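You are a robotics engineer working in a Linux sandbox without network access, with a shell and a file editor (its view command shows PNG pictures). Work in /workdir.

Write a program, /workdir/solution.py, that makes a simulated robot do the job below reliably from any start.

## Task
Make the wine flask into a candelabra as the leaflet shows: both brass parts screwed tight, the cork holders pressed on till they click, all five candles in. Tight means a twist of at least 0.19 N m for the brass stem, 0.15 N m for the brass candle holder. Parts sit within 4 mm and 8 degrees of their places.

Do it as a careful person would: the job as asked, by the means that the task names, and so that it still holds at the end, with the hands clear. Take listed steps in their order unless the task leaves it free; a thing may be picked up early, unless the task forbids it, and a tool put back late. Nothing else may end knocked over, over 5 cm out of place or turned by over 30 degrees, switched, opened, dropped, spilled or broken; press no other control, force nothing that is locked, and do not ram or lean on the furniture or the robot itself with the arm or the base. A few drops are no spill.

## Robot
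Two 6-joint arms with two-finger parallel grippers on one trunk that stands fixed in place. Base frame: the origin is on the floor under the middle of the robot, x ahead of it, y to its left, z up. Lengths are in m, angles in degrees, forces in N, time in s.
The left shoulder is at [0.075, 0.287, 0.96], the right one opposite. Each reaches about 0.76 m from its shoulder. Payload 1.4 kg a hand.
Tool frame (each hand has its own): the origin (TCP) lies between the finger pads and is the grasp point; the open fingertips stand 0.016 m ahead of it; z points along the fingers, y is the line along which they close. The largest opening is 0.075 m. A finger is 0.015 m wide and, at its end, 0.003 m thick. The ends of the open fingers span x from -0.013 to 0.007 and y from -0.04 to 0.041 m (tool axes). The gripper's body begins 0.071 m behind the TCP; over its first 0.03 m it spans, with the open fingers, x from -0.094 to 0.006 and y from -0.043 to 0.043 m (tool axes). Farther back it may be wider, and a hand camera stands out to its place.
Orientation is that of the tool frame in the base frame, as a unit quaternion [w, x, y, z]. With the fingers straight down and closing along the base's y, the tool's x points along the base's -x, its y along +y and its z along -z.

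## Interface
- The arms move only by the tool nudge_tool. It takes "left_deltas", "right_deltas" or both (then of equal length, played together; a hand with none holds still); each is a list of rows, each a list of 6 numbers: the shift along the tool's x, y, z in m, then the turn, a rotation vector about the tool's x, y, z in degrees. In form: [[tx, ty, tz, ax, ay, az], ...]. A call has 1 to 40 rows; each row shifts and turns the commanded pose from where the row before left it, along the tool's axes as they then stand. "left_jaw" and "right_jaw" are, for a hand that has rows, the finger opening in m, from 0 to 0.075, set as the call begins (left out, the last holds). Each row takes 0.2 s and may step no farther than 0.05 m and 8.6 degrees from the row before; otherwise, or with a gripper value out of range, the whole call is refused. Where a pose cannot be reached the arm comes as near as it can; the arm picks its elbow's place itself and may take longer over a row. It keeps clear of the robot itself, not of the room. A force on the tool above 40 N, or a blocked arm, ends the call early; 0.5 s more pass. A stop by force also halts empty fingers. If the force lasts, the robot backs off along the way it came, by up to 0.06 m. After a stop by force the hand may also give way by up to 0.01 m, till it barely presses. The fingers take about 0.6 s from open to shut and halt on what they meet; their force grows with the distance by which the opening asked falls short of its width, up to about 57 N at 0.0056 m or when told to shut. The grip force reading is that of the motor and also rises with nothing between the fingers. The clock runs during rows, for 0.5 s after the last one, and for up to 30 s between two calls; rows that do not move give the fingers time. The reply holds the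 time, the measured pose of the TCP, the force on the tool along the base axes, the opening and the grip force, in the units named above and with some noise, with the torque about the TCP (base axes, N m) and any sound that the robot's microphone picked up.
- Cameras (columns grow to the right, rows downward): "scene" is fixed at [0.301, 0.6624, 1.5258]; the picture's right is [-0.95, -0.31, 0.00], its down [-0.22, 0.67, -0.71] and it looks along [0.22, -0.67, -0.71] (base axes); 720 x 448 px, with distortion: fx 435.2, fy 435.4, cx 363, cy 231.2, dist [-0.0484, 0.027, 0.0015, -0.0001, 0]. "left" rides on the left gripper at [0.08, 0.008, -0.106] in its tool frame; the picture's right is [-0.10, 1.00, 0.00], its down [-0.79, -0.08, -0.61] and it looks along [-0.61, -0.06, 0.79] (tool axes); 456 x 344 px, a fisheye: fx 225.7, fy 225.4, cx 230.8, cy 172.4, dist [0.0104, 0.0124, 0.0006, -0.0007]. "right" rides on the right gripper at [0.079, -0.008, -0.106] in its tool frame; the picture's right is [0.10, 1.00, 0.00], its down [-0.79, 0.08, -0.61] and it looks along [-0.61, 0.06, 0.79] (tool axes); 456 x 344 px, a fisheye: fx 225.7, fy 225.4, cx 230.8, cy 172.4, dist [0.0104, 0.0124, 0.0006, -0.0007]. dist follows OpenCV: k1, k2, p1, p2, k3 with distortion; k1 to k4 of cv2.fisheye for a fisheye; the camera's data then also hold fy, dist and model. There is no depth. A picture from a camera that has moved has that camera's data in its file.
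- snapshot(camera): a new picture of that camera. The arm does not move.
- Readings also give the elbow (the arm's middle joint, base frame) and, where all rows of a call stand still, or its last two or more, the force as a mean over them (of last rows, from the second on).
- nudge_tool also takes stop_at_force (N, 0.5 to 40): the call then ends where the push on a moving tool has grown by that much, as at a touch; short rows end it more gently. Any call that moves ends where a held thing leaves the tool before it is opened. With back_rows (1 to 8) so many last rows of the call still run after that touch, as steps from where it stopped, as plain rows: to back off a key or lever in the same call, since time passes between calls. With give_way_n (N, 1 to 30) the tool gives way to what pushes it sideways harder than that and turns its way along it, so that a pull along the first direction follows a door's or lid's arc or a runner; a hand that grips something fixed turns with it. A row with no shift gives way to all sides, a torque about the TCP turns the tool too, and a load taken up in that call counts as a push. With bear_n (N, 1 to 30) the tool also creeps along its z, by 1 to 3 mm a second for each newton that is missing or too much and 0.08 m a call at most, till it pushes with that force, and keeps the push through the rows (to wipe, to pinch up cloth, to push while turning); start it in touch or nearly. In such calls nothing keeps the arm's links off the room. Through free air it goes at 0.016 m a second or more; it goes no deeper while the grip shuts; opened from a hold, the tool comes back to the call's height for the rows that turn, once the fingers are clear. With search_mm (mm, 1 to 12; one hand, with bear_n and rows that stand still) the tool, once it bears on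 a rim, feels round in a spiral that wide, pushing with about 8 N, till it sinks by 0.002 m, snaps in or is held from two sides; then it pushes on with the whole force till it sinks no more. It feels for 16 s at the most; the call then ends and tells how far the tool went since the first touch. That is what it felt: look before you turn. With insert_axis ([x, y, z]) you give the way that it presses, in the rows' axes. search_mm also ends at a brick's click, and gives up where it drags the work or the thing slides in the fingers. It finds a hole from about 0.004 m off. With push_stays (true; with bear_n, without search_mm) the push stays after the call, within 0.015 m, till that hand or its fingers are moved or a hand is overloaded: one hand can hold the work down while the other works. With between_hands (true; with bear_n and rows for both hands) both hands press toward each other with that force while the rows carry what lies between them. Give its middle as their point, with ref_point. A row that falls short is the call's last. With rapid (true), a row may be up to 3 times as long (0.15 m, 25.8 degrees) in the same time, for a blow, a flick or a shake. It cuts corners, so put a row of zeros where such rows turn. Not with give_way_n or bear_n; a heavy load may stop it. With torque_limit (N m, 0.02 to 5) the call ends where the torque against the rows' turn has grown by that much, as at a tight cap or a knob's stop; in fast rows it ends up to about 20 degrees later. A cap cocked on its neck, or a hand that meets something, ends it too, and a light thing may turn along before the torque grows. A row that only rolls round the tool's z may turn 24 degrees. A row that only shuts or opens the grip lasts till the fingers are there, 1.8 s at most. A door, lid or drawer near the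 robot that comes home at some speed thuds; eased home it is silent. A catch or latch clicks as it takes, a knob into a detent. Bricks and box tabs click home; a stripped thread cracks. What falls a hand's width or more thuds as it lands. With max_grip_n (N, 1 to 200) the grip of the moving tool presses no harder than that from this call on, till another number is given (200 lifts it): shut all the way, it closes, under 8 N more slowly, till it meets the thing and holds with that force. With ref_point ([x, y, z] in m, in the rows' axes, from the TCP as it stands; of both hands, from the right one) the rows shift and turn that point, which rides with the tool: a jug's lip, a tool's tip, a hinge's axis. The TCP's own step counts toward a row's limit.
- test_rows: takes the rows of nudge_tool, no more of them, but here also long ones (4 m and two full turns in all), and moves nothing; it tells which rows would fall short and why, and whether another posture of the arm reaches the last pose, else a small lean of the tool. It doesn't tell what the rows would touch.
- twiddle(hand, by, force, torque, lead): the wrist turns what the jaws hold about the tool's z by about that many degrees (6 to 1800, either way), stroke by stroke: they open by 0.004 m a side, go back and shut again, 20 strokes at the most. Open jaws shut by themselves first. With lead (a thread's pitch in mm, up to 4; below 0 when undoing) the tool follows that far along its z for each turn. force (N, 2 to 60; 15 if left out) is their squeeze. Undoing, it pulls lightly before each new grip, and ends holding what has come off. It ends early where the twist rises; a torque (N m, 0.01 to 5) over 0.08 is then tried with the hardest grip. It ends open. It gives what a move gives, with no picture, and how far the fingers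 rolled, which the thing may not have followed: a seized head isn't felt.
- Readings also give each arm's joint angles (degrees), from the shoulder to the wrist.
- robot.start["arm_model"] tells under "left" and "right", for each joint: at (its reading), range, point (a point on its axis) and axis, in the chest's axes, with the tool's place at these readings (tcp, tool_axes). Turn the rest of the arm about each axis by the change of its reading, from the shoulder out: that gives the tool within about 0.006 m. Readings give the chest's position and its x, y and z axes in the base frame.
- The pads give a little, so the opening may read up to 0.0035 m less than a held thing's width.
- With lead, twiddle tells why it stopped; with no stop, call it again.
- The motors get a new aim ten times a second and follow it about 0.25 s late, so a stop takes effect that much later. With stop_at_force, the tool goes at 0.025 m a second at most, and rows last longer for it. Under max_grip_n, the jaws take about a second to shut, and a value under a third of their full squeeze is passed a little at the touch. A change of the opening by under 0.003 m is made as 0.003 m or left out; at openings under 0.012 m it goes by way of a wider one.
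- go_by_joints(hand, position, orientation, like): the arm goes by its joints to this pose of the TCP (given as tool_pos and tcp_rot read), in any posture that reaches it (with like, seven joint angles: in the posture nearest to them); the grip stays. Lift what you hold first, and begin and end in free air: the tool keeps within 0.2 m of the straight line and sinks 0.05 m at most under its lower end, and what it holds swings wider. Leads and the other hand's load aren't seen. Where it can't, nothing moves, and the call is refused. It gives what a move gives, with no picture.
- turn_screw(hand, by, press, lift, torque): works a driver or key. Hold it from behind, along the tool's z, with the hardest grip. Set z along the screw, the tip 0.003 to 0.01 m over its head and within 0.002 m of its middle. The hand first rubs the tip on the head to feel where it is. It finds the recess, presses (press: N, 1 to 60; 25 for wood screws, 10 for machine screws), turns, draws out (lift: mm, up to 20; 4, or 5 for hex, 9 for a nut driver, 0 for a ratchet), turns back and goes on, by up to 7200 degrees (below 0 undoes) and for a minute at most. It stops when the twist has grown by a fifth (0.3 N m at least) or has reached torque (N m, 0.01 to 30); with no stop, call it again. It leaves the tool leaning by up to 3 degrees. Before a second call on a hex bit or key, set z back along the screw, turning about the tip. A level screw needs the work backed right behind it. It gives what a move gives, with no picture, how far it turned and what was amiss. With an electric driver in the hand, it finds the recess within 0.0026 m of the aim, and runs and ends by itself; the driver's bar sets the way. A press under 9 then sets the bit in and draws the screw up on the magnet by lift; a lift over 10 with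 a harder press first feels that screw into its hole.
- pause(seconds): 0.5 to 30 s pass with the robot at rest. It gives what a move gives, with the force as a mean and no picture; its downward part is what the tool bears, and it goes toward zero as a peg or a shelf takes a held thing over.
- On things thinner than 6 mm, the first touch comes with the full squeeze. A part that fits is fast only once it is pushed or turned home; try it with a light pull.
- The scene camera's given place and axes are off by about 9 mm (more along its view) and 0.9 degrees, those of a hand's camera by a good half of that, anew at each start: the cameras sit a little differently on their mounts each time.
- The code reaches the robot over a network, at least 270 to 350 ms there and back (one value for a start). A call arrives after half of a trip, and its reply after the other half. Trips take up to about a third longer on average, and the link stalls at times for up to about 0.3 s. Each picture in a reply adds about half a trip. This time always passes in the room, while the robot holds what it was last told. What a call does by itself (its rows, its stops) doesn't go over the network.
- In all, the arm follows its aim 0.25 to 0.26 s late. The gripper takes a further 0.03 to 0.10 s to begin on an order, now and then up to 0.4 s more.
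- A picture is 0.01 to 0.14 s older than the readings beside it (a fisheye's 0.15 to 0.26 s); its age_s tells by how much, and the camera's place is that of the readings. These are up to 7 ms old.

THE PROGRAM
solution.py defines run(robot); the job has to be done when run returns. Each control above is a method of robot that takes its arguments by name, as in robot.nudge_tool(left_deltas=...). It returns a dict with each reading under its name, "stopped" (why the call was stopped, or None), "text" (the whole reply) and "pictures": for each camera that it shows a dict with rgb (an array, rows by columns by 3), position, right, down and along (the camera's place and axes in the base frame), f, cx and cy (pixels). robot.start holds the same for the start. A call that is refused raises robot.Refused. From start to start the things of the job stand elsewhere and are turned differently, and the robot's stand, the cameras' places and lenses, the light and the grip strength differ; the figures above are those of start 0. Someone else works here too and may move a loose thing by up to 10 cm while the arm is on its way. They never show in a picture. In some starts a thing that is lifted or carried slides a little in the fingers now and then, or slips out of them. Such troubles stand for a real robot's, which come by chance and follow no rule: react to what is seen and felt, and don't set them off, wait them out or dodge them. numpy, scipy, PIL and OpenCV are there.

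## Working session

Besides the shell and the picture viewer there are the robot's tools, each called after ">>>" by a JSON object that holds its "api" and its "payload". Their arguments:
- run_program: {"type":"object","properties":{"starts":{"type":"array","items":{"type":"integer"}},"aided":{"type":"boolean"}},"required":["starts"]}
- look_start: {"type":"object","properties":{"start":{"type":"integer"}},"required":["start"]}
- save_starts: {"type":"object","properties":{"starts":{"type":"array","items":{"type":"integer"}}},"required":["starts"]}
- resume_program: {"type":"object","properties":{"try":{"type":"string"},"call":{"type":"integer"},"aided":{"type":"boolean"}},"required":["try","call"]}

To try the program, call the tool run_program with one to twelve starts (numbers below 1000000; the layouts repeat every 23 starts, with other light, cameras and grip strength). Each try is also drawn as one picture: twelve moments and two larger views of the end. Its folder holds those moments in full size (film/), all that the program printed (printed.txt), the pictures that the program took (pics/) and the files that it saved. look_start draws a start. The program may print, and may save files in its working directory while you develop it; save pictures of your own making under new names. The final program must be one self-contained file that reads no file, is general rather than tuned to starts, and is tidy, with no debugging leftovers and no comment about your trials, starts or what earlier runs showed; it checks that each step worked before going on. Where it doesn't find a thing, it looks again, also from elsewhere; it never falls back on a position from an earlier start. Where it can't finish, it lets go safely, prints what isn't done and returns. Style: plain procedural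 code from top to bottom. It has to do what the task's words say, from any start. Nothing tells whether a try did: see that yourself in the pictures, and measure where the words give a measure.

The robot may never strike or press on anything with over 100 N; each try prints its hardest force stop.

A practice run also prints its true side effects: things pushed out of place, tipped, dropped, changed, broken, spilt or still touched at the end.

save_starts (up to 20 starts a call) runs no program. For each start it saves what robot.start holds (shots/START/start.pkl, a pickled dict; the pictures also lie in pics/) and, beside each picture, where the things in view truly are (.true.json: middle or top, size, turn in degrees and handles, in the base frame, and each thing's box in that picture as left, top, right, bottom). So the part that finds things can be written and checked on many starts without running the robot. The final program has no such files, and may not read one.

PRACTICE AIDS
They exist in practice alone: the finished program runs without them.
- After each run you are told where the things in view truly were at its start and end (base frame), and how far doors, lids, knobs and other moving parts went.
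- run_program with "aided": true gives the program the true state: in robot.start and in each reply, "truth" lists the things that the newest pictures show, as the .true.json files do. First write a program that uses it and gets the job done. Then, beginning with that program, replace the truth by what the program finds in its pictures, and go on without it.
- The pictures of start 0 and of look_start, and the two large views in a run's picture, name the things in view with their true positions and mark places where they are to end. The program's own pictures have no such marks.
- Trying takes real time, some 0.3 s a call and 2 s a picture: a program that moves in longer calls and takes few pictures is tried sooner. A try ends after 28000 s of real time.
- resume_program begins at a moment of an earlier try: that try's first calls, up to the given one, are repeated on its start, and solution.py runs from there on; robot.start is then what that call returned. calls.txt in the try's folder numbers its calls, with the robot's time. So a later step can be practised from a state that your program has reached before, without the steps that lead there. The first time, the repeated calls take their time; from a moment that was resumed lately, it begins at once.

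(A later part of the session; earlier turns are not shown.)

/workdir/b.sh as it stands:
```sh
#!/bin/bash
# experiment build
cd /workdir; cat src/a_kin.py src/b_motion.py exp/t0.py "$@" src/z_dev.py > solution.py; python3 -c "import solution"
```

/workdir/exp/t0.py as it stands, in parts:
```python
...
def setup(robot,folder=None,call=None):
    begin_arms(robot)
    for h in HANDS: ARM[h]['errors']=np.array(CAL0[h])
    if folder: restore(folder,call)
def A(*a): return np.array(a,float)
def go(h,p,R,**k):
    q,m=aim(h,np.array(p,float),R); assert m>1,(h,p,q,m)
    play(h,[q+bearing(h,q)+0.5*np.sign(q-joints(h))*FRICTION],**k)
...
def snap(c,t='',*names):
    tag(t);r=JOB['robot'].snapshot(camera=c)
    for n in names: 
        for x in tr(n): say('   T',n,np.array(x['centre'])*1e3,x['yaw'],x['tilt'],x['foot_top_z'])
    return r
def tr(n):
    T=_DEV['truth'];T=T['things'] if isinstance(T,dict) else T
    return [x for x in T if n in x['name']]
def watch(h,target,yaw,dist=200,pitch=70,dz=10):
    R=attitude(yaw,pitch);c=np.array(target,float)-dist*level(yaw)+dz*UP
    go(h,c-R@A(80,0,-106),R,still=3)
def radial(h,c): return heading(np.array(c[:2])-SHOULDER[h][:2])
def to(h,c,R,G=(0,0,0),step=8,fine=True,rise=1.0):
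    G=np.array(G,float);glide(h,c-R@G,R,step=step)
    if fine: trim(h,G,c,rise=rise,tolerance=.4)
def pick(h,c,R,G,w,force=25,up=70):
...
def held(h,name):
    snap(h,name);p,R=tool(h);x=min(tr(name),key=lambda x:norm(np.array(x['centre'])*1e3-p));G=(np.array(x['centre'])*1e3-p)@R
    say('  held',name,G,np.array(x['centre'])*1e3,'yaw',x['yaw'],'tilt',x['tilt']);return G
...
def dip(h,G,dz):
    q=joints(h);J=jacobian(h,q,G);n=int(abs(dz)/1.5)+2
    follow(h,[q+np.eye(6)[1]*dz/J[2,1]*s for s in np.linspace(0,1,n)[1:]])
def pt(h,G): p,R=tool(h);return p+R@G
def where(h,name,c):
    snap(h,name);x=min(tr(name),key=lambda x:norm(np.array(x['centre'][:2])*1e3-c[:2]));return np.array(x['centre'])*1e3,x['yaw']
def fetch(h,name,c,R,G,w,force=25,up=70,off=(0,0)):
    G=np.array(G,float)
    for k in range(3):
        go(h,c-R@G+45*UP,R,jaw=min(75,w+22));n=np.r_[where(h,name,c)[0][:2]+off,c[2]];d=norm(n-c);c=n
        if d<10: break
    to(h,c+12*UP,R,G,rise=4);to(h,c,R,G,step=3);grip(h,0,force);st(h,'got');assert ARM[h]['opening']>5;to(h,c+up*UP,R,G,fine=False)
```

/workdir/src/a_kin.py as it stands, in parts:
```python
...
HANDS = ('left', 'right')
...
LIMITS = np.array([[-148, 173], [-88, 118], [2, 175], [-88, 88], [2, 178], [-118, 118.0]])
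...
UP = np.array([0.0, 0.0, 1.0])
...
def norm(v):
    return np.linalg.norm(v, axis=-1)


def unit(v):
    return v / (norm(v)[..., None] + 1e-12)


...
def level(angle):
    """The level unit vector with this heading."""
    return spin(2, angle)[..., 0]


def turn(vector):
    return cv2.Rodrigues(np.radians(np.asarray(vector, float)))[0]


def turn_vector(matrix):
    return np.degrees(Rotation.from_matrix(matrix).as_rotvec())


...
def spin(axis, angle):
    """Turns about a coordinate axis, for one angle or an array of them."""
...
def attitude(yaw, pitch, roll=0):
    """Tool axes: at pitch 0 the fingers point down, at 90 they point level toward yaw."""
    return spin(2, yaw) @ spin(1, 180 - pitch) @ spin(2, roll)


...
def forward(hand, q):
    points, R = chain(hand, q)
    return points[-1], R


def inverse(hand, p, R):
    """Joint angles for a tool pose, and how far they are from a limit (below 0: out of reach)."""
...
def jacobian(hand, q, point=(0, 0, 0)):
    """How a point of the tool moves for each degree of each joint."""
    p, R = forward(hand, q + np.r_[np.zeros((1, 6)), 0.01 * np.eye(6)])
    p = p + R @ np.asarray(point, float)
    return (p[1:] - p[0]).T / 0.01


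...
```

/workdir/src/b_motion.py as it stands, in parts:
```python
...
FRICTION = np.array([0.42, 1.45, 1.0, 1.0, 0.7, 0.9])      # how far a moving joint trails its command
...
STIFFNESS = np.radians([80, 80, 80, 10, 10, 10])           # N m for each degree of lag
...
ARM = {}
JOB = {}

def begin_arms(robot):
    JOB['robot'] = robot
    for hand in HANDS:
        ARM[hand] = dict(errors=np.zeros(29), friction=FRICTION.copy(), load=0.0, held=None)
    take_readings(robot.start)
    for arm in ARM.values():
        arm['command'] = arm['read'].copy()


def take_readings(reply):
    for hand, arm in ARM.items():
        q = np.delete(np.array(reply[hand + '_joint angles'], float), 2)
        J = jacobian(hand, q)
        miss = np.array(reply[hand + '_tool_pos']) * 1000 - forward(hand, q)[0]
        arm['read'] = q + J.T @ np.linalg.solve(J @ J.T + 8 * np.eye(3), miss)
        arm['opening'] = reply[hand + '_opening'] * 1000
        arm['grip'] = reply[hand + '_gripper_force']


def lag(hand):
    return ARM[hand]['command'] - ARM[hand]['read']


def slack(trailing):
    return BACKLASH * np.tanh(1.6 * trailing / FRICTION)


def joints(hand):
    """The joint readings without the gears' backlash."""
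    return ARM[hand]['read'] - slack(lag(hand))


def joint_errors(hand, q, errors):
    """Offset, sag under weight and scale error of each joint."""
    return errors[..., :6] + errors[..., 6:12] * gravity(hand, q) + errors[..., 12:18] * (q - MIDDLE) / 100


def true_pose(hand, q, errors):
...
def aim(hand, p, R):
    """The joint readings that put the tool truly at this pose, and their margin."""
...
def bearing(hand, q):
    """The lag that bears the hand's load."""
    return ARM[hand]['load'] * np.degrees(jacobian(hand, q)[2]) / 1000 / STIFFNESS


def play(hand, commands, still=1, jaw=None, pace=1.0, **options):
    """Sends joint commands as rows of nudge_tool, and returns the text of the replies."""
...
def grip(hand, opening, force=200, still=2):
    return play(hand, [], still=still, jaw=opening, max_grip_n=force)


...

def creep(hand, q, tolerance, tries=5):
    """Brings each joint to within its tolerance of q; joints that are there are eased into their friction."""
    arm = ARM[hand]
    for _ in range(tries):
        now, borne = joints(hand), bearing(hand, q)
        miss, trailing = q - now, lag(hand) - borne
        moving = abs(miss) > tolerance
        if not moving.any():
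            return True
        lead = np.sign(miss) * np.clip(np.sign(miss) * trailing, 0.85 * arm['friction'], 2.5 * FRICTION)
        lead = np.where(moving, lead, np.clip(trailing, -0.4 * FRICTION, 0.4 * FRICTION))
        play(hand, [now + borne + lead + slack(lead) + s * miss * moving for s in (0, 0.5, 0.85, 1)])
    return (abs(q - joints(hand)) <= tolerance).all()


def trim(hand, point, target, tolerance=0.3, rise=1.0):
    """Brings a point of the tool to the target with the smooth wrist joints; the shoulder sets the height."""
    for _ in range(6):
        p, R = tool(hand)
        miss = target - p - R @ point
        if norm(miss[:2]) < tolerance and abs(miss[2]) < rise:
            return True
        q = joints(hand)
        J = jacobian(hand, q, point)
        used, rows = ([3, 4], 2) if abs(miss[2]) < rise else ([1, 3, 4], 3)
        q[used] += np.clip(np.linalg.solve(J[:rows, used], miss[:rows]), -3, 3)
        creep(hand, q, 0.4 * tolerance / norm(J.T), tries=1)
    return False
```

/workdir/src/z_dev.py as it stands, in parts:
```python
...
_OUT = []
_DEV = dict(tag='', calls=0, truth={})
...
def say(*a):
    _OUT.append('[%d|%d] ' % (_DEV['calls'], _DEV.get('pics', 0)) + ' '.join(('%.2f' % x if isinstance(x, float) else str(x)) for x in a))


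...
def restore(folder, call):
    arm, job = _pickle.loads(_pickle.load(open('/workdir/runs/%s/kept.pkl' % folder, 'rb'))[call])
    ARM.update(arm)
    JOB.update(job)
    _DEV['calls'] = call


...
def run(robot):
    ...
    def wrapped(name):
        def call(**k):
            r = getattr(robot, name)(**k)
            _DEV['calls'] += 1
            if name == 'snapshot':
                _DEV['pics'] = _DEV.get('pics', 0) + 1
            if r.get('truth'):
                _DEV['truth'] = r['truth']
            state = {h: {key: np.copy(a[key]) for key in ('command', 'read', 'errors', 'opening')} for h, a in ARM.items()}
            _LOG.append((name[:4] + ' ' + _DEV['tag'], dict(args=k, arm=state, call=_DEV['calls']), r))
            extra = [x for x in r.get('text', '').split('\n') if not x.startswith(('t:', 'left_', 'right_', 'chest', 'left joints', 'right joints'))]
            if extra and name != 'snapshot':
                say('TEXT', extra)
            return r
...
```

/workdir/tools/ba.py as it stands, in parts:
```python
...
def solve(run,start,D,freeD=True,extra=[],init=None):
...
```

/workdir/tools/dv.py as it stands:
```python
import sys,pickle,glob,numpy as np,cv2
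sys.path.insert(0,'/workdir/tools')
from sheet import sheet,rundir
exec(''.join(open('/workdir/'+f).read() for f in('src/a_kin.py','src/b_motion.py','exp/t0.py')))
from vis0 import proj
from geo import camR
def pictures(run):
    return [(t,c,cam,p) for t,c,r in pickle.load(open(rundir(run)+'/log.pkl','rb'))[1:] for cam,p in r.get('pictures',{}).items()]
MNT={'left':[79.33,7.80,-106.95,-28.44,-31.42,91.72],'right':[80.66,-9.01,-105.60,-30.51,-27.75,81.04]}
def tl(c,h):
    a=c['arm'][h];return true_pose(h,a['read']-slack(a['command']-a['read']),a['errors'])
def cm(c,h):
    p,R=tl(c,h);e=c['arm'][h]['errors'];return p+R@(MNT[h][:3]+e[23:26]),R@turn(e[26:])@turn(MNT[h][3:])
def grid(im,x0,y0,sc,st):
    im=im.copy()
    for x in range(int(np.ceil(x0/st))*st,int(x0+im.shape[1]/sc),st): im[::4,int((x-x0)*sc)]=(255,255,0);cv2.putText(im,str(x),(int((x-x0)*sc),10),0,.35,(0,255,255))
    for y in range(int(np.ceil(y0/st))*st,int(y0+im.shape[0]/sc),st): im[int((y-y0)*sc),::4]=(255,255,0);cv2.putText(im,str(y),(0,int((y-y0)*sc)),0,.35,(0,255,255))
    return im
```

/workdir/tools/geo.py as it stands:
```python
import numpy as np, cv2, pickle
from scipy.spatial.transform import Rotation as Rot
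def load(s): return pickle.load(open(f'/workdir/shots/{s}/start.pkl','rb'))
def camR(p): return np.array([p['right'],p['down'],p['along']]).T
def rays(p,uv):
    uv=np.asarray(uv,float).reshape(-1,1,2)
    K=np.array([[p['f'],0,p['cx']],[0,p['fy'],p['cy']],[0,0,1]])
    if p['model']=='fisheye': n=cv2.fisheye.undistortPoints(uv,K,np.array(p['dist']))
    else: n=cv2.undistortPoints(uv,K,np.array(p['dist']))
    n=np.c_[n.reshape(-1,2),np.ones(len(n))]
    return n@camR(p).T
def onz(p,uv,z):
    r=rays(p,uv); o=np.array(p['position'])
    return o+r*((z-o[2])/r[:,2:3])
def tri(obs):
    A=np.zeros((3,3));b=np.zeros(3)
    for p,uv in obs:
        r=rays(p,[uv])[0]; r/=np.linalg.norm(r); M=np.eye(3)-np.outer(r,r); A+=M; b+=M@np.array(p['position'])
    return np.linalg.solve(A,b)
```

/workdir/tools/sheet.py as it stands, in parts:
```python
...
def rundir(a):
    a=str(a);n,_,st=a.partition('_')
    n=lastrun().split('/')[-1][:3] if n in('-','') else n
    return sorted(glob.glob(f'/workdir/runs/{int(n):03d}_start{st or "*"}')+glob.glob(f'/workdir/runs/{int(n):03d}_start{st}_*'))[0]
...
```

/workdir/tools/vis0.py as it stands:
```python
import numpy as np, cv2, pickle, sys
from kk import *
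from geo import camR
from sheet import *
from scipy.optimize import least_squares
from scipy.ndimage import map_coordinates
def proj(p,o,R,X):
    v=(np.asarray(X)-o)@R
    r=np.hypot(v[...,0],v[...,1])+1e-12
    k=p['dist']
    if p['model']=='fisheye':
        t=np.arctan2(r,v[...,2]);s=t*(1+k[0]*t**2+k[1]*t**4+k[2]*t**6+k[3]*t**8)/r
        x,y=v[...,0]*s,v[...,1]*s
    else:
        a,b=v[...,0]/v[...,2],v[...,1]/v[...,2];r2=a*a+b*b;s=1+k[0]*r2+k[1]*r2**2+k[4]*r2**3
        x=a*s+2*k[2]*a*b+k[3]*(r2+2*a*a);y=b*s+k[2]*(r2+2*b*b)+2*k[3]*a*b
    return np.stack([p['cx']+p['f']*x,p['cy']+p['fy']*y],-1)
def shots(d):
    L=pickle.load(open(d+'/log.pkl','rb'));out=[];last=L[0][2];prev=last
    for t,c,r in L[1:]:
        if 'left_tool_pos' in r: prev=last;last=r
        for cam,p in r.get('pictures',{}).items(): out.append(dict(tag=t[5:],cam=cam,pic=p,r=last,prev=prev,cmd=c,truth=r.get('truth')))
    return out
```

View /workdir/v/a.png

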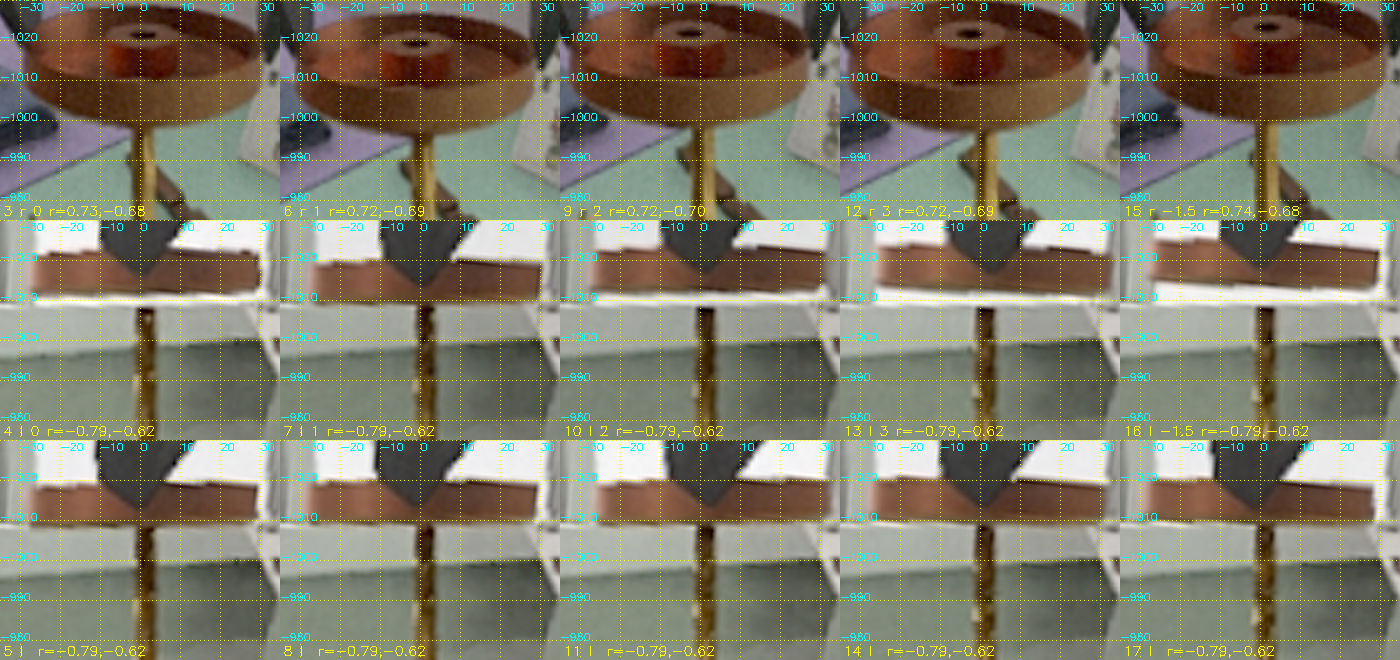

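```bash
cd /workdir && cat > tools/fine.py <<'E'
from dv import *
np.set_printoptions(precision=2,suppress=True,linewidth=220,floatmode='fixed',sign=' ')
L=pickle.load(open(rundir(sys.argv[1])+'/log.pkl','rb'));a,b=int(sys.argv[2]),int(sys.argv[3]);q0=None
for i,(t,c,r) in enumerate(L[1:-1],1):
    if 't' in r and a<=c['call']<=b:
        h='left' if 'left_deltas' in c['args'] else 'right';nx=L[i+1][1];A_=nx['arm'][h]
        if q0 is None: q0=A_['read']
        print(c['call'],len(c['args'].get(h+'_deltas',[])),tl(nx,h)[0],'read',A_['read']-q0,'lag',A_['command']-A_['read'])
E
./py tools/fine.py 15 217 238
```

```text
217 8 [ 402.41   -5.89 1028.61] read [ 0.00  0.00  0.00  0.00  0.00  0.00] lag [ 0.73  1.71 -1.85 -1.42  1.03  1.11]
218 5 [ 406.43   -3.53 1030.95] read [-0.07 -0.01  0.00 -1.19  0.29  0.00] lag [ 0.16  0.57 -0.38 -1.77  0.85  0.32]
219 5 [ 409.27   -2.10 1032.68] read [-0.13 -0.01 -0.01 -2.01  0.01 -0.00] lag [ 0.22  0.57 -0.37 -1.33 -0.68  0.32]
220 5 [ 407.66   -2.96 1030.70] read [-0.21  0.04  0.14 -1.52 -0.40 -0.10] lag [ 0.23  1.42 -0.52  1.07 -0.59  0.42]
221 5 [ 406.58   -2.44 1030.49] read [-0.21  0.03  0.14 -1.52 -0.60 -0.00] lag [ 0.14  0.58 -0.39 -1.15 -0.57  0.25]
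222 5 [ 405.87   -1.38 1030.52] read [-0.11  0.01  0.17 -1.58 -0.30 -0.00] lag [ 0.03  0.59 -0.42 -1.25  0.71  0.25]
223 5 [ 407.24   -2.87 1030.46] read [-0.20 -0.01  0.23 -1.67 -0.00 -0.00] lag [ 0.12  0.60 -0.46 -1.28  0.98  0.25]
226 9 [ 408.03   -2.46 1027.22] read [-0.14  0.47  0.18 -1.70  0.31 -0.00] lag [ 0.06  2.43 -0.41 -1.24  0.67  0.26]
228 8 [ 406.23   -2.74 1027.96] read [ 0.17  1.38 -1.82  0.80  0.31 -0.70] lag [ 0.56  1.42 -1.77  0.75  0.72 -0.62]
229 6 [ 401.57   -5.20 1028.88] read [ 0.29 -0.43  0.60 -0.48  0.50  0.20] lag [ 0.58 -1.40  0.51 -1.32  0.62  1.02]
230 5 [ 406.08   -1.94 1029.69] read [ 0.21 -0.15  0.69 -1.98  0.60  0.20] lag [ 0.17  1.27  0.30 -1.38  0.62  0.32]
231 5 [ 406.19   -1.98 1029.80] read [ 0.16 -0.31  0.79 -2.11  0.41  0.20] lag [ 0.21 -1.46  0.20 -1.44  0.41  0.32]
232 5 [ 406.37   -1.93 1030.09] read [ 0.11 -0.32  0.76 -2.13  0.30  0.20] lag [ 0.20 -1.58  0.23 -1.58  0.37  0.32]
233 5 [ 407.60   -1.37 1030.05] read [ 0.10 -0.24  0.79 -2.49  0.40  0.20] lag [ 0.16 -0.64  0.20 -1.32  0.16  0.32]
234 5 [ 406.42   -1.89 1028.33] read [ 0.13 -0.29  1.09 -2.31  0.19  0.10] lag [ 0.13 -0.53 -0.10  1.20 -0.67  0.42]
235 5 [ 405.90   -1.55 1028.38] read [ 0.16 -0.32  1.09 -2.40  0.21  0.20] lag [ 0.10 -1.70 -0.10 -1.19 -0.25  0.26]
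238 9 [ 407.01   -0.51 1027.82] read [ 0.21  0.00  0.98 -2.62  0.39  0.20] lag [ 0.04  2.72  0.02 -0.97 -0.43  0.25]
```

```bash
cd /workdir && cat > /tmp/a.py <<'E'
from dv import *
from scipy.optimize import least_squares
np.set_printoptions(precision=2,suppress=True,linewidth=220,floatmode='fixed',sign=' ')
for run in ('7_0','7_23','7_46'):
  L=pickle.load(open(rundir(run)+'/log.pkl','rb'))
  for h in HANDS:
    D=[]
    for t,c,r in L:
        if 't' in r and h+'_force' in r:
            q=np.delete(np.array(r[h+'_joint angles'],float),2);p,R=forward(h,q+np.r_[np.zeros((1,6)),0.01*np.eye(6)])
            J=np.r_[np.degrees(jacobian(h,q))/1000,turn_vector(R[1:]@R[0].T).T/0.01]
            if D and abs(q-D[-1][0]).max()<.05: continue
            D.append((q,np.linalg.inv(J.T),np.r_[r.get(h+'_mean force',r[h+'_force']),r[h+'_moment']],c[h][0]*1e3,c[h][1]))
    p0,R0=D[0][3:]
    def f(x):
        E=turn(x[3:6]);return np.concatenate([(Ji@((inverse(h,p0+x[:3]+E@(p-p0),E@R)[0]-q)*STIFFNESS*x[6:12])+w)/[.4,.4,.4,.03,.03,.03] for q,Ji,w,p,R in D])
    s=least_squares(f,np.r_[np.zeros(6),np.ones(6)],loss='soft_l1');x=s.x
    print(run,h,len(D),x,np.std(s.fun.reshape(-1,6),0),'\n     cmd0',p0+x[:3],turn_vector(turn(x[3:6])@R0@attitude(0,0).T),'lag0',inverse(h,p0+x[:3],turn(x[3:6])@R0)[0]-D[0][0])
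for s in range(0,23,2):
    d=pickle.load(open(f'shots/{s}/start.pkl','rb'));print(s,d['left_tool_pos'],d['left_tcp_rot'],d['right_tool_pos'],d['right_tcp_rot'],d['right_force'])
E
./py /tmp/a.py
```

```text
7_0 left 72 [-20.30   8.86 -43.27   3.05   5.96  -0.33   0.08   0.03  -0.02   0.29   0.09   0.45] [ 9.63  5.00  3.85  1.43  1.97  1.55] 
     cmd0 [ 239.50   85.96  970.93] [ 2.31  6.33 -1.31] lag0 [ 0.37  0.83 10.31 -4.58 -1.81 -0.08]
7_0 right 24 [-28.33 -25.92   3.26  -0.45  -0.00  -8.26   0.01   0.00   0.00   0.25   0.37   0.33] [ 10.86  13.24   5.67   0.96   1.11   1.04] 
     cmd0 [ 214.07 -510.92 1013.76] [-0.65  0.47 -8.83] lag0 [-8.22 -0.06 -0.67  0.34  0.30  0.01]
7_23 left 75 [-16.96   7.89 -38.04   2.57   4.92  -0.10   0.09   0.03  -0.02   0.28   0.15   0.45] [ 9.70  4.98  3.78  1.27  1.56  1.37] 
     cmd0 [ 246.84   83.59  977.06] [ 2.64  4.14 -1.15] lag0 [ 0.34  0.33  9.32 -4.21 -1.43  0.05]
7_23 right 25 [ 2.74 -7.11 -0.55  0.08  0.06 -1.41 -0.02  0.00  0.01  0.24  0.41  0.27] [ 10.85  12.64   5.57   1.21   1.19   1.08] 
     cmd0 [ 325.34 -233.81 1012.55] [ 0.88  0.28 -1.18] lag0 [-1.67  0.32 -0.21 -0.02 -0.12 -0.19]
7_46 left 71 [-247.96  486.41    0.05   -1.72   -1.65  147.12   -0.00    0.00    0.01    0.21    0.34    0.37] [ 10.63   5.66   2.65   1.12   1.45   0.96] 
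     cmd0 [    7.44   580.31  1015.35] [ -2.16  -2.64 146.42] lag0 [-148.01   -0.10    0.20   -0.42   -1.75   -0.85]
7_46 right 32 [ 0.57  0.11 -0.19 -0.06  0.14  0.17 -0.07 -0.01  0.02  0.25  0.35  0.34] [  9.58  10.82   4.88   0.94   1.08   1.01] 
     cmd0 [ 245.17 -488.59 1016.01] [-1.09  0.25 -0.40] lag0 [ 0.26  0.11 -0.03  0.03  0.21  0.06]
0 [0.2598, 0.0771, 1.0142] [-0.003, 0.009, 1.0, -0.006] [0.2424, -0.485, 1.0105] [-0.004, 0.005, 1.0, -0.002] [0.7, 0.7, -0.7]
2 [0.2956, 0.1538, 1.0156] [0.0, 0.004, 1.0, -0.01] [0.2746, -0.4503, 1.0101] [-0.001, 0.004, 1.0, -0.007] [0.0, -0.2, 0.8]
4 [0.2935, 0.1622, 1.0137] [0.004, 0.005, 1.0, 0.003] [0.2892, -0.4264, 1.0115] [-0.002, 0.006, 1.0, -0.001] [0.3, 0.2, 0.0]
6 [0.286, 0.17, 1.014] [-0.001, 0.004, 1.0, -0.006] [0.2764, -0.4466, 1.0105] [-0.003, 0.007, 1.0, -0.003] [0.3, 0.0, 0.5]
8 [0.2955, 0.1649, 1.0135] [0.006, 0.003, 1.0, 0.005] [0.3965, -0.3007, 0.8821] [0.0, -0.011, 1.0, -0.007] [-0.5, 0.1, -0.6]
10 [0.2543, 0.1031, 1.015] [0.007, 0.005, 1.0, 0.001] [0.3011, -0.1426, 1.0137] [-0.001, -0.008, 1.0, -0.001] [0.2, 0.5, 0.2]
12 [0.3208, 0.231, 1.0136] [-0.001, 0.005, 1.0, 0.002] [0.2933, -0.4138, 1.0115] [-0.007, 0.004, 1.0, -0.002] [0.3, -0.3, 0.4]
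14 [0.3072, 0.1377, 1.0144] [0.006, 0.004, 1.0, 0.005] [0.2727, -0.4482, 1.0096] [-0.006, 0.008, 1.0, -0.005] [-0.7, -0.5, -0.1]
16 [0.3372, 0.257, 1.0141] [0.001, 0.002, 1.0, 0.005] [0.3963, -0.3024, 0.8823] [0.001, -0.008, 1.0, -0.006] [-0.6, -0.7, -0.7]
18 [0.338, 0.2614, 1.0145] [0.001, 0.003, 1.0, -0.007] [0.2889, -0.4175, 1.0113] [-0.011, 0.006, 1.0, -0.002] [-0.3, -0.2, 0.5]
20 [0.3008, 0.1494, 1.014] [0.005, 0.005, 1.0, 0.005] [0.2841, -0.4332, 1.0106] [-0.004, 0.009, 1.0, -0.004] [0.1, 0.3, 0.2]
22 [0.2786, 0.1861, 1.0143] [0.004, 0.007, 1.0, 0.005] [0.2804, -0.4315, 1.0113] [-0.012, 0.005, 1.0, -0.003] [-1.2, -0.1, -0.9]
```

```bash
cd /workdir && python3 - <<'E'
s=open('src/b_motion.py').read()
a=s.index("def begin_arms");b=s.index("def lag")
s=s[:a]+'''def begin_arms(robot):
    JOB['robot'] = robot
    for hand in HANDS:
        ARM[hand] = dict(errors=np.zeros(29), friction=FRICTION.copy(), load=0.0, held=None)
    take_readings(robot.start)
    for hand in HANDS:
        anchor(hand)


def anchor(hand):
    """Commands the pose that the arm has, so that the program knows where the next rows begin."""
    arm = ARM[hand]
    arm['command'] = np.clip(arm['read'], LIMITS[:, 0] + 1, LIMITS[:, 1] - 1)
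    p, R = forward(hand, arm['command'])
    try:
        take_readings(JOB['robot'].go_by_joints(
            hand=hand, position=(p / 1000).tolist(), like=np.insert(arm['command'], 2, 0).tolist(),
            orientation=Rotation.from_matrix(R).as_quat(scalar_first=True).tolist()))
    except JOB['robot'].Refused as refusal:
        say('REFUSED', refusal)
        arm['command'] = arm['read'].copy()


def take_readings(reply):
    """Joins the rounded joint angles and tool pose of a reply into finer joint angles."""
    for hand, arm in ARM.items():
        q = np.delete(np.array(reply[hand + '_joint angles'], float), 2)
        p, R = forward(hand, q)
        turned = turn_vector(Rotation.from_quat(reply[hand + '_tcp_rot'], scalar_first=True).as_matrix() @ R.T)
        J = jacobian(hand, q)
        miss = np.r_[np.array(reply[hand + '_tool_pos']) * 1000 - p, turned]
        arm['read'] = q + J.T @ np.linalg.solve(J @ J.T + 1.5 * np.eye(6), miss)
        arm['opening'] = reply[hand + '_opening'] * 1000
        arm['grip'] = reply[hand + '_gripper_force']


'''+s[b:]
a=s.index("def creep");b=s.index("def trim")
s=s[:a]+'''def creep(hand, step):
    """Turns some joints by a small step; the others are eased into their friction, where they stay."""
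    arm = ARM[hand]
    now = joints(hand)
    trailing = lag(hand) - bearing(hand, now)
    way = np.sign(step)
    lead = np.where(way, way * np.clip(way * trailing, 0.8 * arm['friction'], 2.5 * FRICTION), 0.3 * trailing)
    first = np.where((way != 0) | (abs(trailing) > 0.7 * FRICTION), now + bearing(hand, now) + lead + slack(lead),
                     arm['command'])
    play(hand, [first + share * step for share in (0, 0.5, 1)])


'''+s[b:]
s=s.replace("""        q = joints(hand)
        J = jacobian(hand, q, point)
""","""        step = np.zeros(6)
        J = jacobian(hand, joints(hand), point)
""").replace("q[used] +=","step[used] =").replace("creep(hand, q, 0.4 * tolerance / norm(J.T), tries=1)","creep(hand, step * (abs(step) * norm(J[:3].T) > 0.6 * tolerance))")
open('src/b_motion.py','w').write(s)
s=open('src/a_kin.py').read()
s=s.replace('"""How a point of the tool moves for each degree of each joint."""','"""How a point of the tool shifts, and how the tool turns, for each degree of each joint."""').replace("return (p[1:] - p[0]).T / 0.01","return np.c_[p[1:] - p[0], turn_vector(R[1:] @ R[0].T)].T / 0.01")
open('src/a_kin.py','w').write(s)
s=open('src/z_dev.py').read()
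s=s.replace("np.copy(a[key]) for","np.copy(a.get(key, a['read'])) for")
open('src/z_dev.py','w').write(s)
s=open('exp/t0.py').read()
s=s.replace("    if folder: restore(folder,call)\n","").replace("tolerance=.4","tolerance=1.0")
open('exp/t0.py','w').write(s)
E
cat >> exp/t0.py <<'E'
def rub(h,G,top,deep,a0,a1,p5=4,p4=9,n=34):
    q=joints(h);J=jacobian(h,q,G);d=(top-deep-pt(h,G)[2])/J[2,1];c0=ARM[h]['command'].copy();Q=[]
    c=c0.copy();c[3:5]=q[3:5];c[1]=q[1]+ARM[h]['friction'][1]+d
    c[3]+=-1.0*np.degrees(J[2,3])/1000/STIFFNESS[3]
    Q=[c0+(c-c0)*s for s in (.5,.8,1)]
    for k in range(n):
        a=a0+(a1-a0)*k/n;x=c.copy()
        x[4]+=(FRICTION[4]+a/norm(J[:2,4]))*np.cos(2*np.pi*k/p5);x[3]+=(1.1*FRICTION[3]+a/norm(J[:2,3]))*np.cos(2*np.pi*k/p4);Q.append(x)
    play(h,Q+[c])
def trials(h,G,R,top,plans,n=6,r=1.3):
    for name,f in plans:
        for k in range(n):
            to(h,top+3*UP+r*level(360/n*k+20),R,G,step=3,rise=1.5);a=pt(h,G)
            f();b=pt(h,G);say(name,(a-top).round(1),(b-top).round(1),lag(h).round(1),'IN' if b[2]<top[2]-2 else '')
            fr=ARM[h]['friction'].copy();dip(h,G,top[2]+7-b[2]);ARM[h]['friction']=fr
E
cat > exp/t4.py <<'E'
def run(robot):
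    setup(robot)
    h='right';R=attitude(41,39.5);G=A(8.43,.64,15.08)+A(0,0,-5)@R;top=A(409,0,1006)
    to(h,top+12*UP,R,G,step=3,fine=False);say(ARM[h]['friction'])
    trials(h,G,R,top,[('a',lambda:rub(h,G,1006,4,0,3)),('b',lambda:rub(h,G,1006,4,1,5,2,5)),('c',lambda:rub(h,G,1006,7,1,5))])
    held(h,'pan');snap('left','','stem')
E
./b.sh exp/t4.py
```

```text
(no output)
```

>>> {"api": "resume_program", "payload": {"try": "015_start0", "call": 216, "aided": true}}

```text
start 0: the program ran to its end; ended at 784 s after 120 calls; force stops 0; side effects: wc pan is still touched; picture: runs/016_start0/film.png
truly, at the start (base frame, m): copper drip pan middle [0.374, -0.107, 0.745], turned -138.0 degrees; wooden bead middle [0.416, 0.035, 0.752], turned 34.0 degrees; dark arm middle [0.676, 0.232, 0.753], turned 75.0 degrees; pale arm middle [0.478, 0.315, 0.753], turned -13.0 degrees; tin drip dish middle [0.434, 0.115, 0.744], turned -112.0 degrees; red candle middle [0.588, -0.328, 0.787], turned -126.0 degrees; tin drip dish middle [0.565, 0.098, 0.744], turned -101.0 degrees; red candle middle [0.567, -0.357, 0.787], turned -126.0 degrees; tin drip dish middle [0.507, -0.015, 0.744], turned 17.0 degrees; red candle middle [0.545, -0.386, 0.787], turned -126.0 degrees; tin drip dish middle [0.522, 0.201, 0.744], turned 104.0 degrees; red candle middle [0.524, -0.415, 0.787], turned -126.0 degrees; tin drip dish middle [0.46, -0.09, 0.744], turned 11.0 degrees; white candle middle [0.503, -0.444, 0.787], turned -126.0 degrees; brass stem middle [0.401, -0.23, 0.758], turned -12.0 degrees; brass candle holder middle [0.571, 0.027, 0.754], turned -132.0 degrees
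truly, at the end (base frame, m): copper drip pan middle [0.404, -0.004, 1.019], turned -169.0 degrees; wooden bead middle [0.4, 0.209, 0.752], turned 54.0 degrees; dark arm middle [0.676, 0.232, 0.753], turned 75.0 degrees; pale arm middle [0.478, 0.315, 0.753], turned -13.0 degrees; tin drip dish middle [0.434, 0.115, 0.744], turned -112.0 degrees; red candle middle [0.588, -0.328, 0.787], turned -126.0 degrees; tin drip dish middle [0.565, 0.098, 0.744], turned -101.0 degrees; red candle middle [0.567, -0.357, 0.787], turned -126.0 degrees; tin drip dish middle [0.507, -0.015, 0.744], turned 17.0 degrees; red candle middle [0.545, -0.386, 0.787], turned -126.0 degrees; tin drip dish middle [0.522, 0.201, 0.744], turned 104.0 degrees; red candle middle [0.524, -0.415, 0.787], turned -126.0 degrees; tin drip dish middle [0.433, -0.076, 0.744], turned 26.0 degrees; white candle middle [0.503, -0.444, 0.787], turned -126.0 degrees; brass stem middle [0.409, 0.0, 0.965], turned 26.0 degrees; brass candle holder middle [0.571, 0.027, 0.754], turned -132.0 degrees
```

```bash
cd /workdir && cat runs/016*/say.txt
```

```text
[3|0] [0.42 1.45 1.   1.17 0.7  0.9 ]
[11|0] a [-0.1 -0.2  2.4] [-0.8 -1.  -9.2] [ 0.1  0.9  0.3  0.   0.1 -0.2] IN
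[17|0] a [1.  1.6 3.2] [ 1.5  3.1 -0.2] [ 0.1  1.8 -0.2  0.6 -0.3  0.3] 
[23|0] a [-0.6  1.2  3.6] [-1.1  0.  -9.5] [ 0.1  0.9  0.5  0.  -0.2  0.2] IN
[27|0] a [-0.8 -0.4  1.6] [-0.1 -1.1 -8.8] [ 0.2  0.8  0.5  0.3  0.1 -0.3] IN
[34|0] a [-0.7 -1.2  2.3] [ -1.   -0.2 -14. ] [ 0.   0.6  0.6  0.2 -0.2  0.3] IN
[38|0] a [ 0.8 -1.1  3.5] [ 2.8  0.6 -0.6] [-0.2  2.   0.7  0.8  0.  -0.2] 
[45|0] b [0.9 0.5 4. ] [ 2.9  1.6 -1.4] [ 0.1  2.   0.8  0.7 -0.2  0.3] 
[51|0] b [-0.1  0.7  2. ] [  0.5  -0.8 -10.9] [ 0.1  1.1  0.5  0.1 -0.4  0.5] IN
[60|0] b [-1.4  0.2  3.2] [ 0.6  3.4 -1.2] [ 0.1  1.7  0.9  0.7 -0.1 -0.2] 
[63|0] b [-0.8 -0.9  3.3] [ -0.3   0.3 -13.9] [ 0.4  0.7  1.1  0.5 -0.1  0.4] IN
[71|0] b [-0.7 -1.5  2.1] [ -0.1  -0.5 -14. ] [-0.1  0.6 -0.3  0.4  0.  -0.2] IN
[78|0] b [0.6 0.  4.1] [  0.1  -0.9 -14.6] [ 0.2  0.7  0.5 -0.1 -0.1  0.3] IN
[87|0] c [1.4 0.1 3.1] [  0.7  -0.9 -13. ] [ 0.2  0.6  0.4 -0.   0.1  0.2] IN
[91|0] c [0.9 0.6 2.9] [ 4.9  4.8 -3.6] [ 0.4  1.7  1.1  1.1 -0.   0.6] IN
[100|0] c [-3.2 -0.2  1.8] [ 2.3  4.6 -3.2] [0.3 1.9 1.2 1.6 0.1 0. ] IN
[104|0] c [-0.9 -0.6  3. ] [ 3.2  2.4 -3.6] [ 0.5  1.9  1.2  1.  -0.1  0.4] IN
[112|0] c [-0.6 -0.5  3.1] [  0.9  -1.4 -19.1] [ 0.3  0.4  0.5 -0.1  0.   0.3] IN
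[117|0] c [ 0.7 -0.1  2.7] [  0.4  -1.5 -19.3] [ 0.1  0.7  0.6 -0.1 -0.2 -0. ] IN
[119|1]   held pan [ 5.99  3.44 11.35] [ 404.   -4. 1019.] yaw -169.00 tilt 3
[120|2]    T stem [409.   0. 965.] 26.00 0 [0.924, 1.006]
[120|2] real 266.14 cpu 1.11
```

```bash
cd /workdir && cat >> exp/t0.py <<'E'
def feel(h,G,top,a5=3.,a4=1.,p5=4,p4=6,feed=2.5,n=12,sink=5):
    q=joints(h);J=jacobian(h,q,G);c=ARM[h]['command'].copy();c[3:5]=q[3:5];out=-unit(J[:2,3]);tr_=[]
    down=np.eye(6)[1]/-J[2,1];c[1]=q[1]+0.8*FRICTION[1];c+=down*(pt(h,G)[2]-top[2])
    k=np.arange(1,n+1);W=np.zeros((n,6))
    W[:,4]=(FRICTION[4]+a5/norm(J[:2,4]))*np.cos(2*np.pi*k/p5);W[:,3]=(FRICTION[3]+a4/norm(J[:2,3]))*np.sin(2*np.pi*k/p4);W[-1]=0
    for b in range(7):
        play(h,c+W+np.outer(k/n,feed*down),still=0);c+=feed*down;d=pt(h,G)-top;tr_.append('(%.1f %.1f %.1f|%.1f)'%(d[:2]@out,np.cross(np.r_[out,0],d)[2],d[2],lag(h)[1]))
        if d[2]<-sink and d[:2]@out<3: say('   IN',*tr_);return True
        if d[:2]@out>3: break
    say('   --',*tr_);return False
def trials(h,G,R,top,plans,offs=((-3,0),(-2,1),(-2,-1),(-1,0),(0,1),(0,-1))):
    f0=unit(R[:,2]*[1,1,0])
    for kw in plans:
        say(kw)
        for r,l in offs:
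            to(h,top+3*UP+r*f0+l*R[:,1],R,G,step=3,rise=1.5);a=pt(h,G)-top
            feel(h,G,top,**kw);_OUT[-1]+=' from %.1f %.1f'%(a@f0,a@R[:,1])
            fr=ARM[h]['friction'].copy();dip(h,G,top[2]+5-pt(h,G)[2]);ARM[h]['friction']=fr
E
cat > exp/t4.py <<'E'
def run(robot):
    setup(robot)
    h='right';R=attitude(41,39.5);G=A(8.43,.64,15.08)+A(0,0,-5)@R;top=A(409,-.5,1006)
    grip(h,0,40);to(h,top+12*UP,R,G,step=3,fine=False)
    trials(h,G,R,top,[dict(),dict(a5=4,a4=2,p5=2,p4=5),dict(a5=2,a4=2,p5=3,p4=4)])
    held(h,'pan');snap('left','','stem')
E
./b.sh exp/t4.py
```

```text
(no output)
```

>>> {"api": "resume_program", "payload": {"try": "015_start0", "call": 216, "aided": true}}

```text
start 0: the program ran to its end; ended at 960 s after 206 calls; force stops 0; side effects: wc pan is still touched; picture: runs/017_start0/film.png
truly, at the start (base frame, m): copper drip pan middle [0.374, -0.107, 0.745], turned -138.0 degrees; wooden bead middle [0.416, 0.035, 0.752], turned 34.0 degrees; dark arm middle [0.676, 0.232, 0.753], turned 75.0 degrees; pale arm middle [0.478, 0.315, 0.753], turned -13.0 degrees; tin drip dish middle [0.434, 0.115, 0.744], turned -112.0 degrees; red candle middle [0.588, -0.328, 0.787], turned -126.0 degrees; tin drip dish middle [0.565, 0.098, 0.744], turned -101.0 degrees; red candle middle [0.567, -0.357, 0.787], turned -126.0 degrees; tin drip dish middle [0.507, -0.015, 0.744], turned 17.0 degrees; red candle middle [0.545, -0.386, 0.787], turned -126.0 degrees; tin drip dish middle [0.522, 0.201, 0.744], turned 104.0 degrees; red candle middle [0.524, -0.415, 0.787], turned -126.0 degrees; tin drip dish middle [0.46, -0.09, 0.744], turned 11.0 degrees; white candle middle [0.503, -0.444, 0.787], turned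 -126.0 degrees; brass stem middle [0.401, -0.23, 0.758], turned -12.0 degrees; brass candle holder middle [0.571, 0.027, 0.754], turned -132.0 degrees
truly, at the end (base frame, m): copper drip pan middle [0.397, -0.01, 1.009], turned -174.0 degrees; wooden bead middle [0.4, 0.209, 0.752], turned 54.0 degrees; dark arm middle [0.676, 0.232, 0.753], turned 75.0 degrees; pale arm middle [0.478, 0.315, 0.753], turned -13.0 degrees; tin drip dish middle [0.434, 0.115, 0.744], turned -112.0 degrees; red candle middle [0.588, -0.328, 0.787], turned -126.0 degrees; tin drip dish middle [0.565, 0.098, 0.744], turned -101.0 degrees; red candle middle [0.567, -0.357, 0.787], turned -126.0 degrees; tin drip dish middle [0.507, -0.015, 0.744], turned 17.0 degrees; red candle middle [0.545, -0.386, 0.787], turned -126.0 degrees; tin drip dish middle [0.522, 0.201, 0.744], turned 104.0 degrees; red candle middle [0.524, -0.415, 0.787], turned -126.0 degrees; tin drip dish middle [0.433, -0.076, 0.744], turned 26.0 degrees; white candle middle [0.503, -0.444, 0.787], turned -126.0 degrees; brass stem middle [0.409, 0.0, 0.965], turned 27.0 degrees; brass candle holder middle [0.571, 0.027, 0.754], turned -132.0 degrees
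```

```bash
cd /workdir && cat runs/017*/say.txt
```

```text
[4|0] {}
[15|0]    IN (-3.4 0.4 0.1|1.5) (-3.1 0.3 -0.0|1.8) (-2.1 0.5 -0.0|2.0) (-0.1 0.6 -9.4|1.1) from -3.2 0.1
[24|0]    IN (-2.6 2.3 0.1|1.4) (-2.5 2.0 0.0|1.7) (-2.4 2.0 -0.0|2.0) (-0.7 2.6 -2.6|1.8) (-1.4 2.0 -13.5|0.8) from -2.6 0.4
[37|0]    IN (-2.8 -0.2 0.1|1.6) (-2.6 -1.4 -0.2|1.8) (-2.3 -1.0 -0.3|2.1) (-1.6 -1.3 -0.3|2.4) (-1.2 -1.0 -0.4|2.7) (-1.0 -0.9 -0.5|3.0) (-1.0 0.1 -19.8|1.2) from -1.6 -0.7
[45|0]    IN (-1.9 0.0 -0.3|1.5) (-1.6 0.1 -0.4|1.8) (-0.7 1.3 -6.7|1.3) from -0.4 0.5
[55|0]    IN (-1.3 0.7 -1.0|1.4) (-0.9 1.4 -5.8|1.1) from 0.6 1.2
[64|0]    IN (-2.0 -1.2 -0.2|1.5) (-1.7 -1.5 -0.3|1.8) (-0.5 -1.2 -0.4|1.8) (-0.4 -0.6 -0.5|2.1) (0.1 1.7 -11.0|1.1) from -0.4 -0.2
[65|0] {'a5': 4, 'a4': 2, 'p5': 2, 'p4': 5}
[75|0]    IN (-4.2 -0.3 -0.2|1.5) (-4.2 -0.5 -0.3|1.8) (-3.8 -0.7 -0.5|2.1) (-3.8 -0.7 -0.6|2.4) (-3.4 -0.2 -0.6|2.7) (-2.0 0.3 -0.7|2.8) (-1.5 0.3 -16.9|1.2) from -2.5 -0.5
[90|0]    IN (-4.9 1.2 -0.3|1.5) (-4.8 0.5 -0.3|1.8) (-4.7 1.1 -0.4|2.1) (-4.5 1.6 -0.5|2.4) (-2.8 0.5 -0.6|2.4) (-2.5 0.8 -0.7|2.6) (-1.1 0.7 -17.8|0.7) from -2.7 0.6
[101|0]    -- (-4.2 -1.3 -0.2|1.5) (-4.1 -1.1 -0.1|1.9) (-3.4 -0.7 -0.2|2.0) (-3.0 -1.8 -0.4|2.3) (-1.4 -1.2 -0.5|2.3) (-1.2 -3.7 -0.5|2.5) (-0.8 -2.0 -0.7|2.8) from -2.1 -1.3
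[109|0]    IN (-4.4 0.9 -0.4|1.7) (-4.2 0.9 -0.5|2.0) (-4.0 1.0 -0.7|2.3) (-3.3 1.0 -0.6|2.6) (-2.7 0.9 -0.7|2.8) (-1.4 0.5 -19.7|1.0) from -1.4 -0.8
[120|0]    IN (-4.0 1.6 -0.3|1.6) (-3.4 1.5 -0.4|1.8) (-2.5 1.4 -0.5|2.0) (-2.3 2.0 -0.6|2.3) (-0.5 0.6 -14.0|0.8) from -0.4 1.1
[127|0]    IN (-2.1 1.3 -0.4|1.5) (-1.3 0.8 -6.4|1.0) from -0.1 -0.1
[128|0] {'a5': 2, 'a4': 2, 'p5': 3, 'p4': 4}
[137|0]    IN (-4.4 -0.3 -0.3|1.5) (-4.3 -0.9 -0.4|1.8) (-4.1 -1.1 -0.4|2.1) (-3.7 -1.0 -0.5|2.2) (-2.8 -1.0 -0.6|2.4) (-2.2 -0.7 -0.6|2.6) (-1.4 -0.8 -16.7|0.8) from -2.9 -0.4
[149|0]    -- (-5.7 2.2 -0.2|1.4) (-5.6 2.1 -0.2|1.7) (-3.8 1.7 -0.2|1.6) (-3.7 1.7 -0.4|1.8) (-3.4 1.5 -0.5|2.1) (-1.1 1.6 -0.5|2.0) (-0.9 1.5 -0.6|2.2) from -2.3 1.3
[164|0]    -- (-12.3 -1.3 -0.3|1.2) (-11.5 -1.4 -0.4|1.3) (-10.8 -1.2 -0.5|1.5) (-10.3 -1.0 -0.8|1.7) (-10.0 -1.1 -0.9|1.8) (-9.8 -0.9 -1.0|2.1) (-9.5 -1.0 -1.1|2.3) from -10.1 -1.5
[175|0]    -- (-4.5 1.3 -1.1|1.0) (-4.2 1.4 -1.2|1.2) (-4.2 1.5 -1.2|1.6) (-2.8 1.5 -1.1|1.5) (-2.0 1.5 -1.1|1.6) (-1.0 1.7 -1.3|1.7) (-0.6 1.7 -1.5|1.8) from -1.7 0.4
[190|0]    -- (-6.5 2.4 -1.9|0.6) (-6.5 2.3 -1.9|0.9) (-6.4 2.3 -1.9|0.7) (-6.4 2.2 -2.0|1.1) (-6.2 2.0 -2.2|1.3) (-6.0 1.7 -2.2|1.6) (-5.9 1.6 -2.2|1.9) from -6.1 2.6
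[203|0]    IN (-18.2 -2.2 -3.0|0.9) (-18.0 -2.4 -3.1|1.0) (-17.5 -2.3 -3.6|1.2) (-17.4 -2.4 -3.8|1.3) (-17.8 -1.8 -7.6|1.1) from -9.4 -2.4
[205|1]   held pan [ 5.74  2.86 13.77] [ 397.  -10. 1009.] yaw -174.00 tilt 20
[206|2]    T stem [409.   0. 965.] 27.00 0 [0.924, 1.006]
[206|2] real 403.90 cpu 1.43
```

```bash
cd /workdir && cat >> exp/t0.py <<'E'
def thread(h,name,R,top,half,seat,w,sink=5,rel=True,**kw):
    f0=level(radial(h,top));G=held(h,name)-half*UP@R
    for k in range(4):
        to(h,top+10*UP,R,G,rise=3);G=held(h,name)-half*UP@R
        to(h,top+3*UP-1*f0,R,G,step=3,rise=1.5)
        if feel(h,G,top,sink=sink,**kw): break
        dip(h,G,8)
    else: raise RuntimeError('no')
    a=pt(h,G);fr=ARM[h]['friction'].copy()
    if a[2]>seat+2: to(h,np.r_[a[:2],seat+1],R,G,step=3,fine=False)
    ARM[h]['friction']=fr;say('  down',pt(h,G)-top,lag(h).round(1))
    if rel:
        grip(h,w+12);snap(h,'on');x=min(tr(name),key=lambda x:norm(np.array(x['centre'])*1e3-top));say('  ON',x['centre'],x['yaw'],x['tilt'],x['foot_top_z'])
        to(h,np.r_[a[:2],top[2]+12],R,G,fine=False)
    return G
E
cat > exp/t5.py <<'E'
def run(robot):
    _DEV['calls']=231;setup(robot)
    h='right';R=attitude(41,39.5);G=A(8.43,.64,15.08)+A(0,0,-5)@R;top=A(409,-.3,1006)
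    to(h,A(409,0,948),R,G,step=3,fine=False);say(pt(h,G),lag(h));grip(h,72);snap('left','','pan');to(h,top+15*UP,R,G,fine=False)
    go('left',[330,230,1000],attitude(-20,35));watch(h,[409,0,1000],41,dist=300,pitch=65,dz=15)
    h='left';P=35;G=A(0,0,8)
    # dark arm along y
    fetch(h,'dark',A(676,232,751),attitude(75-20,P),G,30,200) if False else None
    for name,c,ya,yb,P in (('dark',A(676,232,752),75,-90,P),('pale',A(478,315,752),-13,0,P)):
        if name=='dark':
            R=spin(2,ya)@spin(0,0)@attitude(0,P)
            say('reach',[(p,aim(h,c,attitude(y,p))[1].round()) for p in (-20,0,20,35) for y in (75,-105)])
E
./b.sh exp/t5.py; cat > /tmp/a.py <<'E'
from dv import *
import json
for h in HANDS: ARM[h]=dict(errors=np.zeros(29))
for s in range(23):
    th={}
    for f in glob.glob(f'shots/{s}/pics/*.true.json'):
        for t in json.load(open(f))['things']: th[t['name']]=t
    o=[]
    for n in ('dark arm','pale arm','brass stem'):
        if n not in th: continue
        c=np.array(th[n]['centre'])*1e3;y0=th[n]['yaw']
        best={h:max((aim(h,c+d*level(y0),attitude(y,p))[1].round(),p) for y in(y0,y0+180) for d in((-25,25) if 'arm' in n else (-30,)) for p in ((30,40) if 'arm' in n else (0,15,30))) for h in HANDS}
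        o.append('%s (%d,%d,%d) L%d R%d'%(n[:4],c[0],c[1],y0,best['left'][0],best['right'][0]))
    print(s,*o,sep='   ')
E
./py /tmp/a.py
```

```text
0   dark (676,232,75) L-76 R-156   pale (478,315,-13) L65 R-162   bras (401,-230,-12) L-30 R55
1   dark (305,485,175) L38 R-273   pale (382,259,81) L26 R22   bras (300,65,109) L60 R61
2   dark (615,250,87) L-32 R-137   pale (549,266,-93) L26 R-98   bras (455,345,83) L43 R-118
3   dark (428,388,-7) L54 R-200   pale (426,162,89) L47 R41   bras (337,-231,70) L-37 R46
4   dark (438,360,-174) L54 R-142   pale (427,177,-90) L46 R34   bras (551,-201,54) L-156 R62
5   dark (493,103,96) L54 R21   pale (430,111,96) L62 R47   bras (223,245,-105) L19 R16
6   dark (672,178,85) L-84 R-142   pale (538,84,-74) L55 R-40   bras (398,-99,52) L19 R61
7   dark (564,226,-103) L23 R-71   pale (323,379,32) L27 R-79   bras (431,35,114) L66 R39
8   dark (420,469,-6) L60 R-283   pale (557,321,-21) L70 R-226   bras (396,-20,-48) L62 R35
9   dark (605,222,-93) L-24 R-114   pale (673,126,-95) L-88 R-119   bras (453,217,-33) L63 R-112
10   dark (532,154,106) L55 R-63   pale (415,287,96) L34 R-44   bras (608,-170,151) L-134 R9
11   dark (562,279,-92) L25 R-117   pale (486,318,81) L38 R-85   bras (342,-180,144) L22 R57
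12   dark (553,263,-101) L33 R-88   pale (495,297,-89) L27 R-89   bras (388,96,21) L62 R64
13   dark (622,127,74) L-58 R-60   pale (524,250,-94) L28 R-71   bras (343,-22,26) L44 R61
14   dark (582,216,-96) L5 R-88   pale (465,56,4) L69 R61   bras (645,11,25) L-56 R-27
15   dark (398,183,-98) L37 R48   pale (542,164,-104) L27 R-24   bras (645,-113,45) L-168 R17
16   dark (555,270,-87) L33 R-115   pale (499,300,90) L25 R-92   bras (643,-158,-121) L-200 R-36
17   dark (590,285,-86) L7 R-153   pale (429,285,-5) L50 R-97   bras (293,-130,106) L56 R46
18   dark (630,215,92) L-37 R-140   pale (528,209,-79) L50 R-76   bras (419,59,-166) L66 R47
19   dark (555,273,-90) L29 R-112   pale (383,163,-87) L54 R51   bras (430,-170,153) L-27 R63
20   dark (604,377,65) L39 R-190   pale (490,294,76) L40 R-66   bras (265,11,-172) L60 R63
21   dark (563,158,-86) L34 R-63   pale (484,373,-159) L68 R-142   bras (321,351,-139) L56 R-118
22   dark (524,265,68) L46 R-61   pale (438,136,-95) L46 R47   bras (333,217,170) L55 R-42
```

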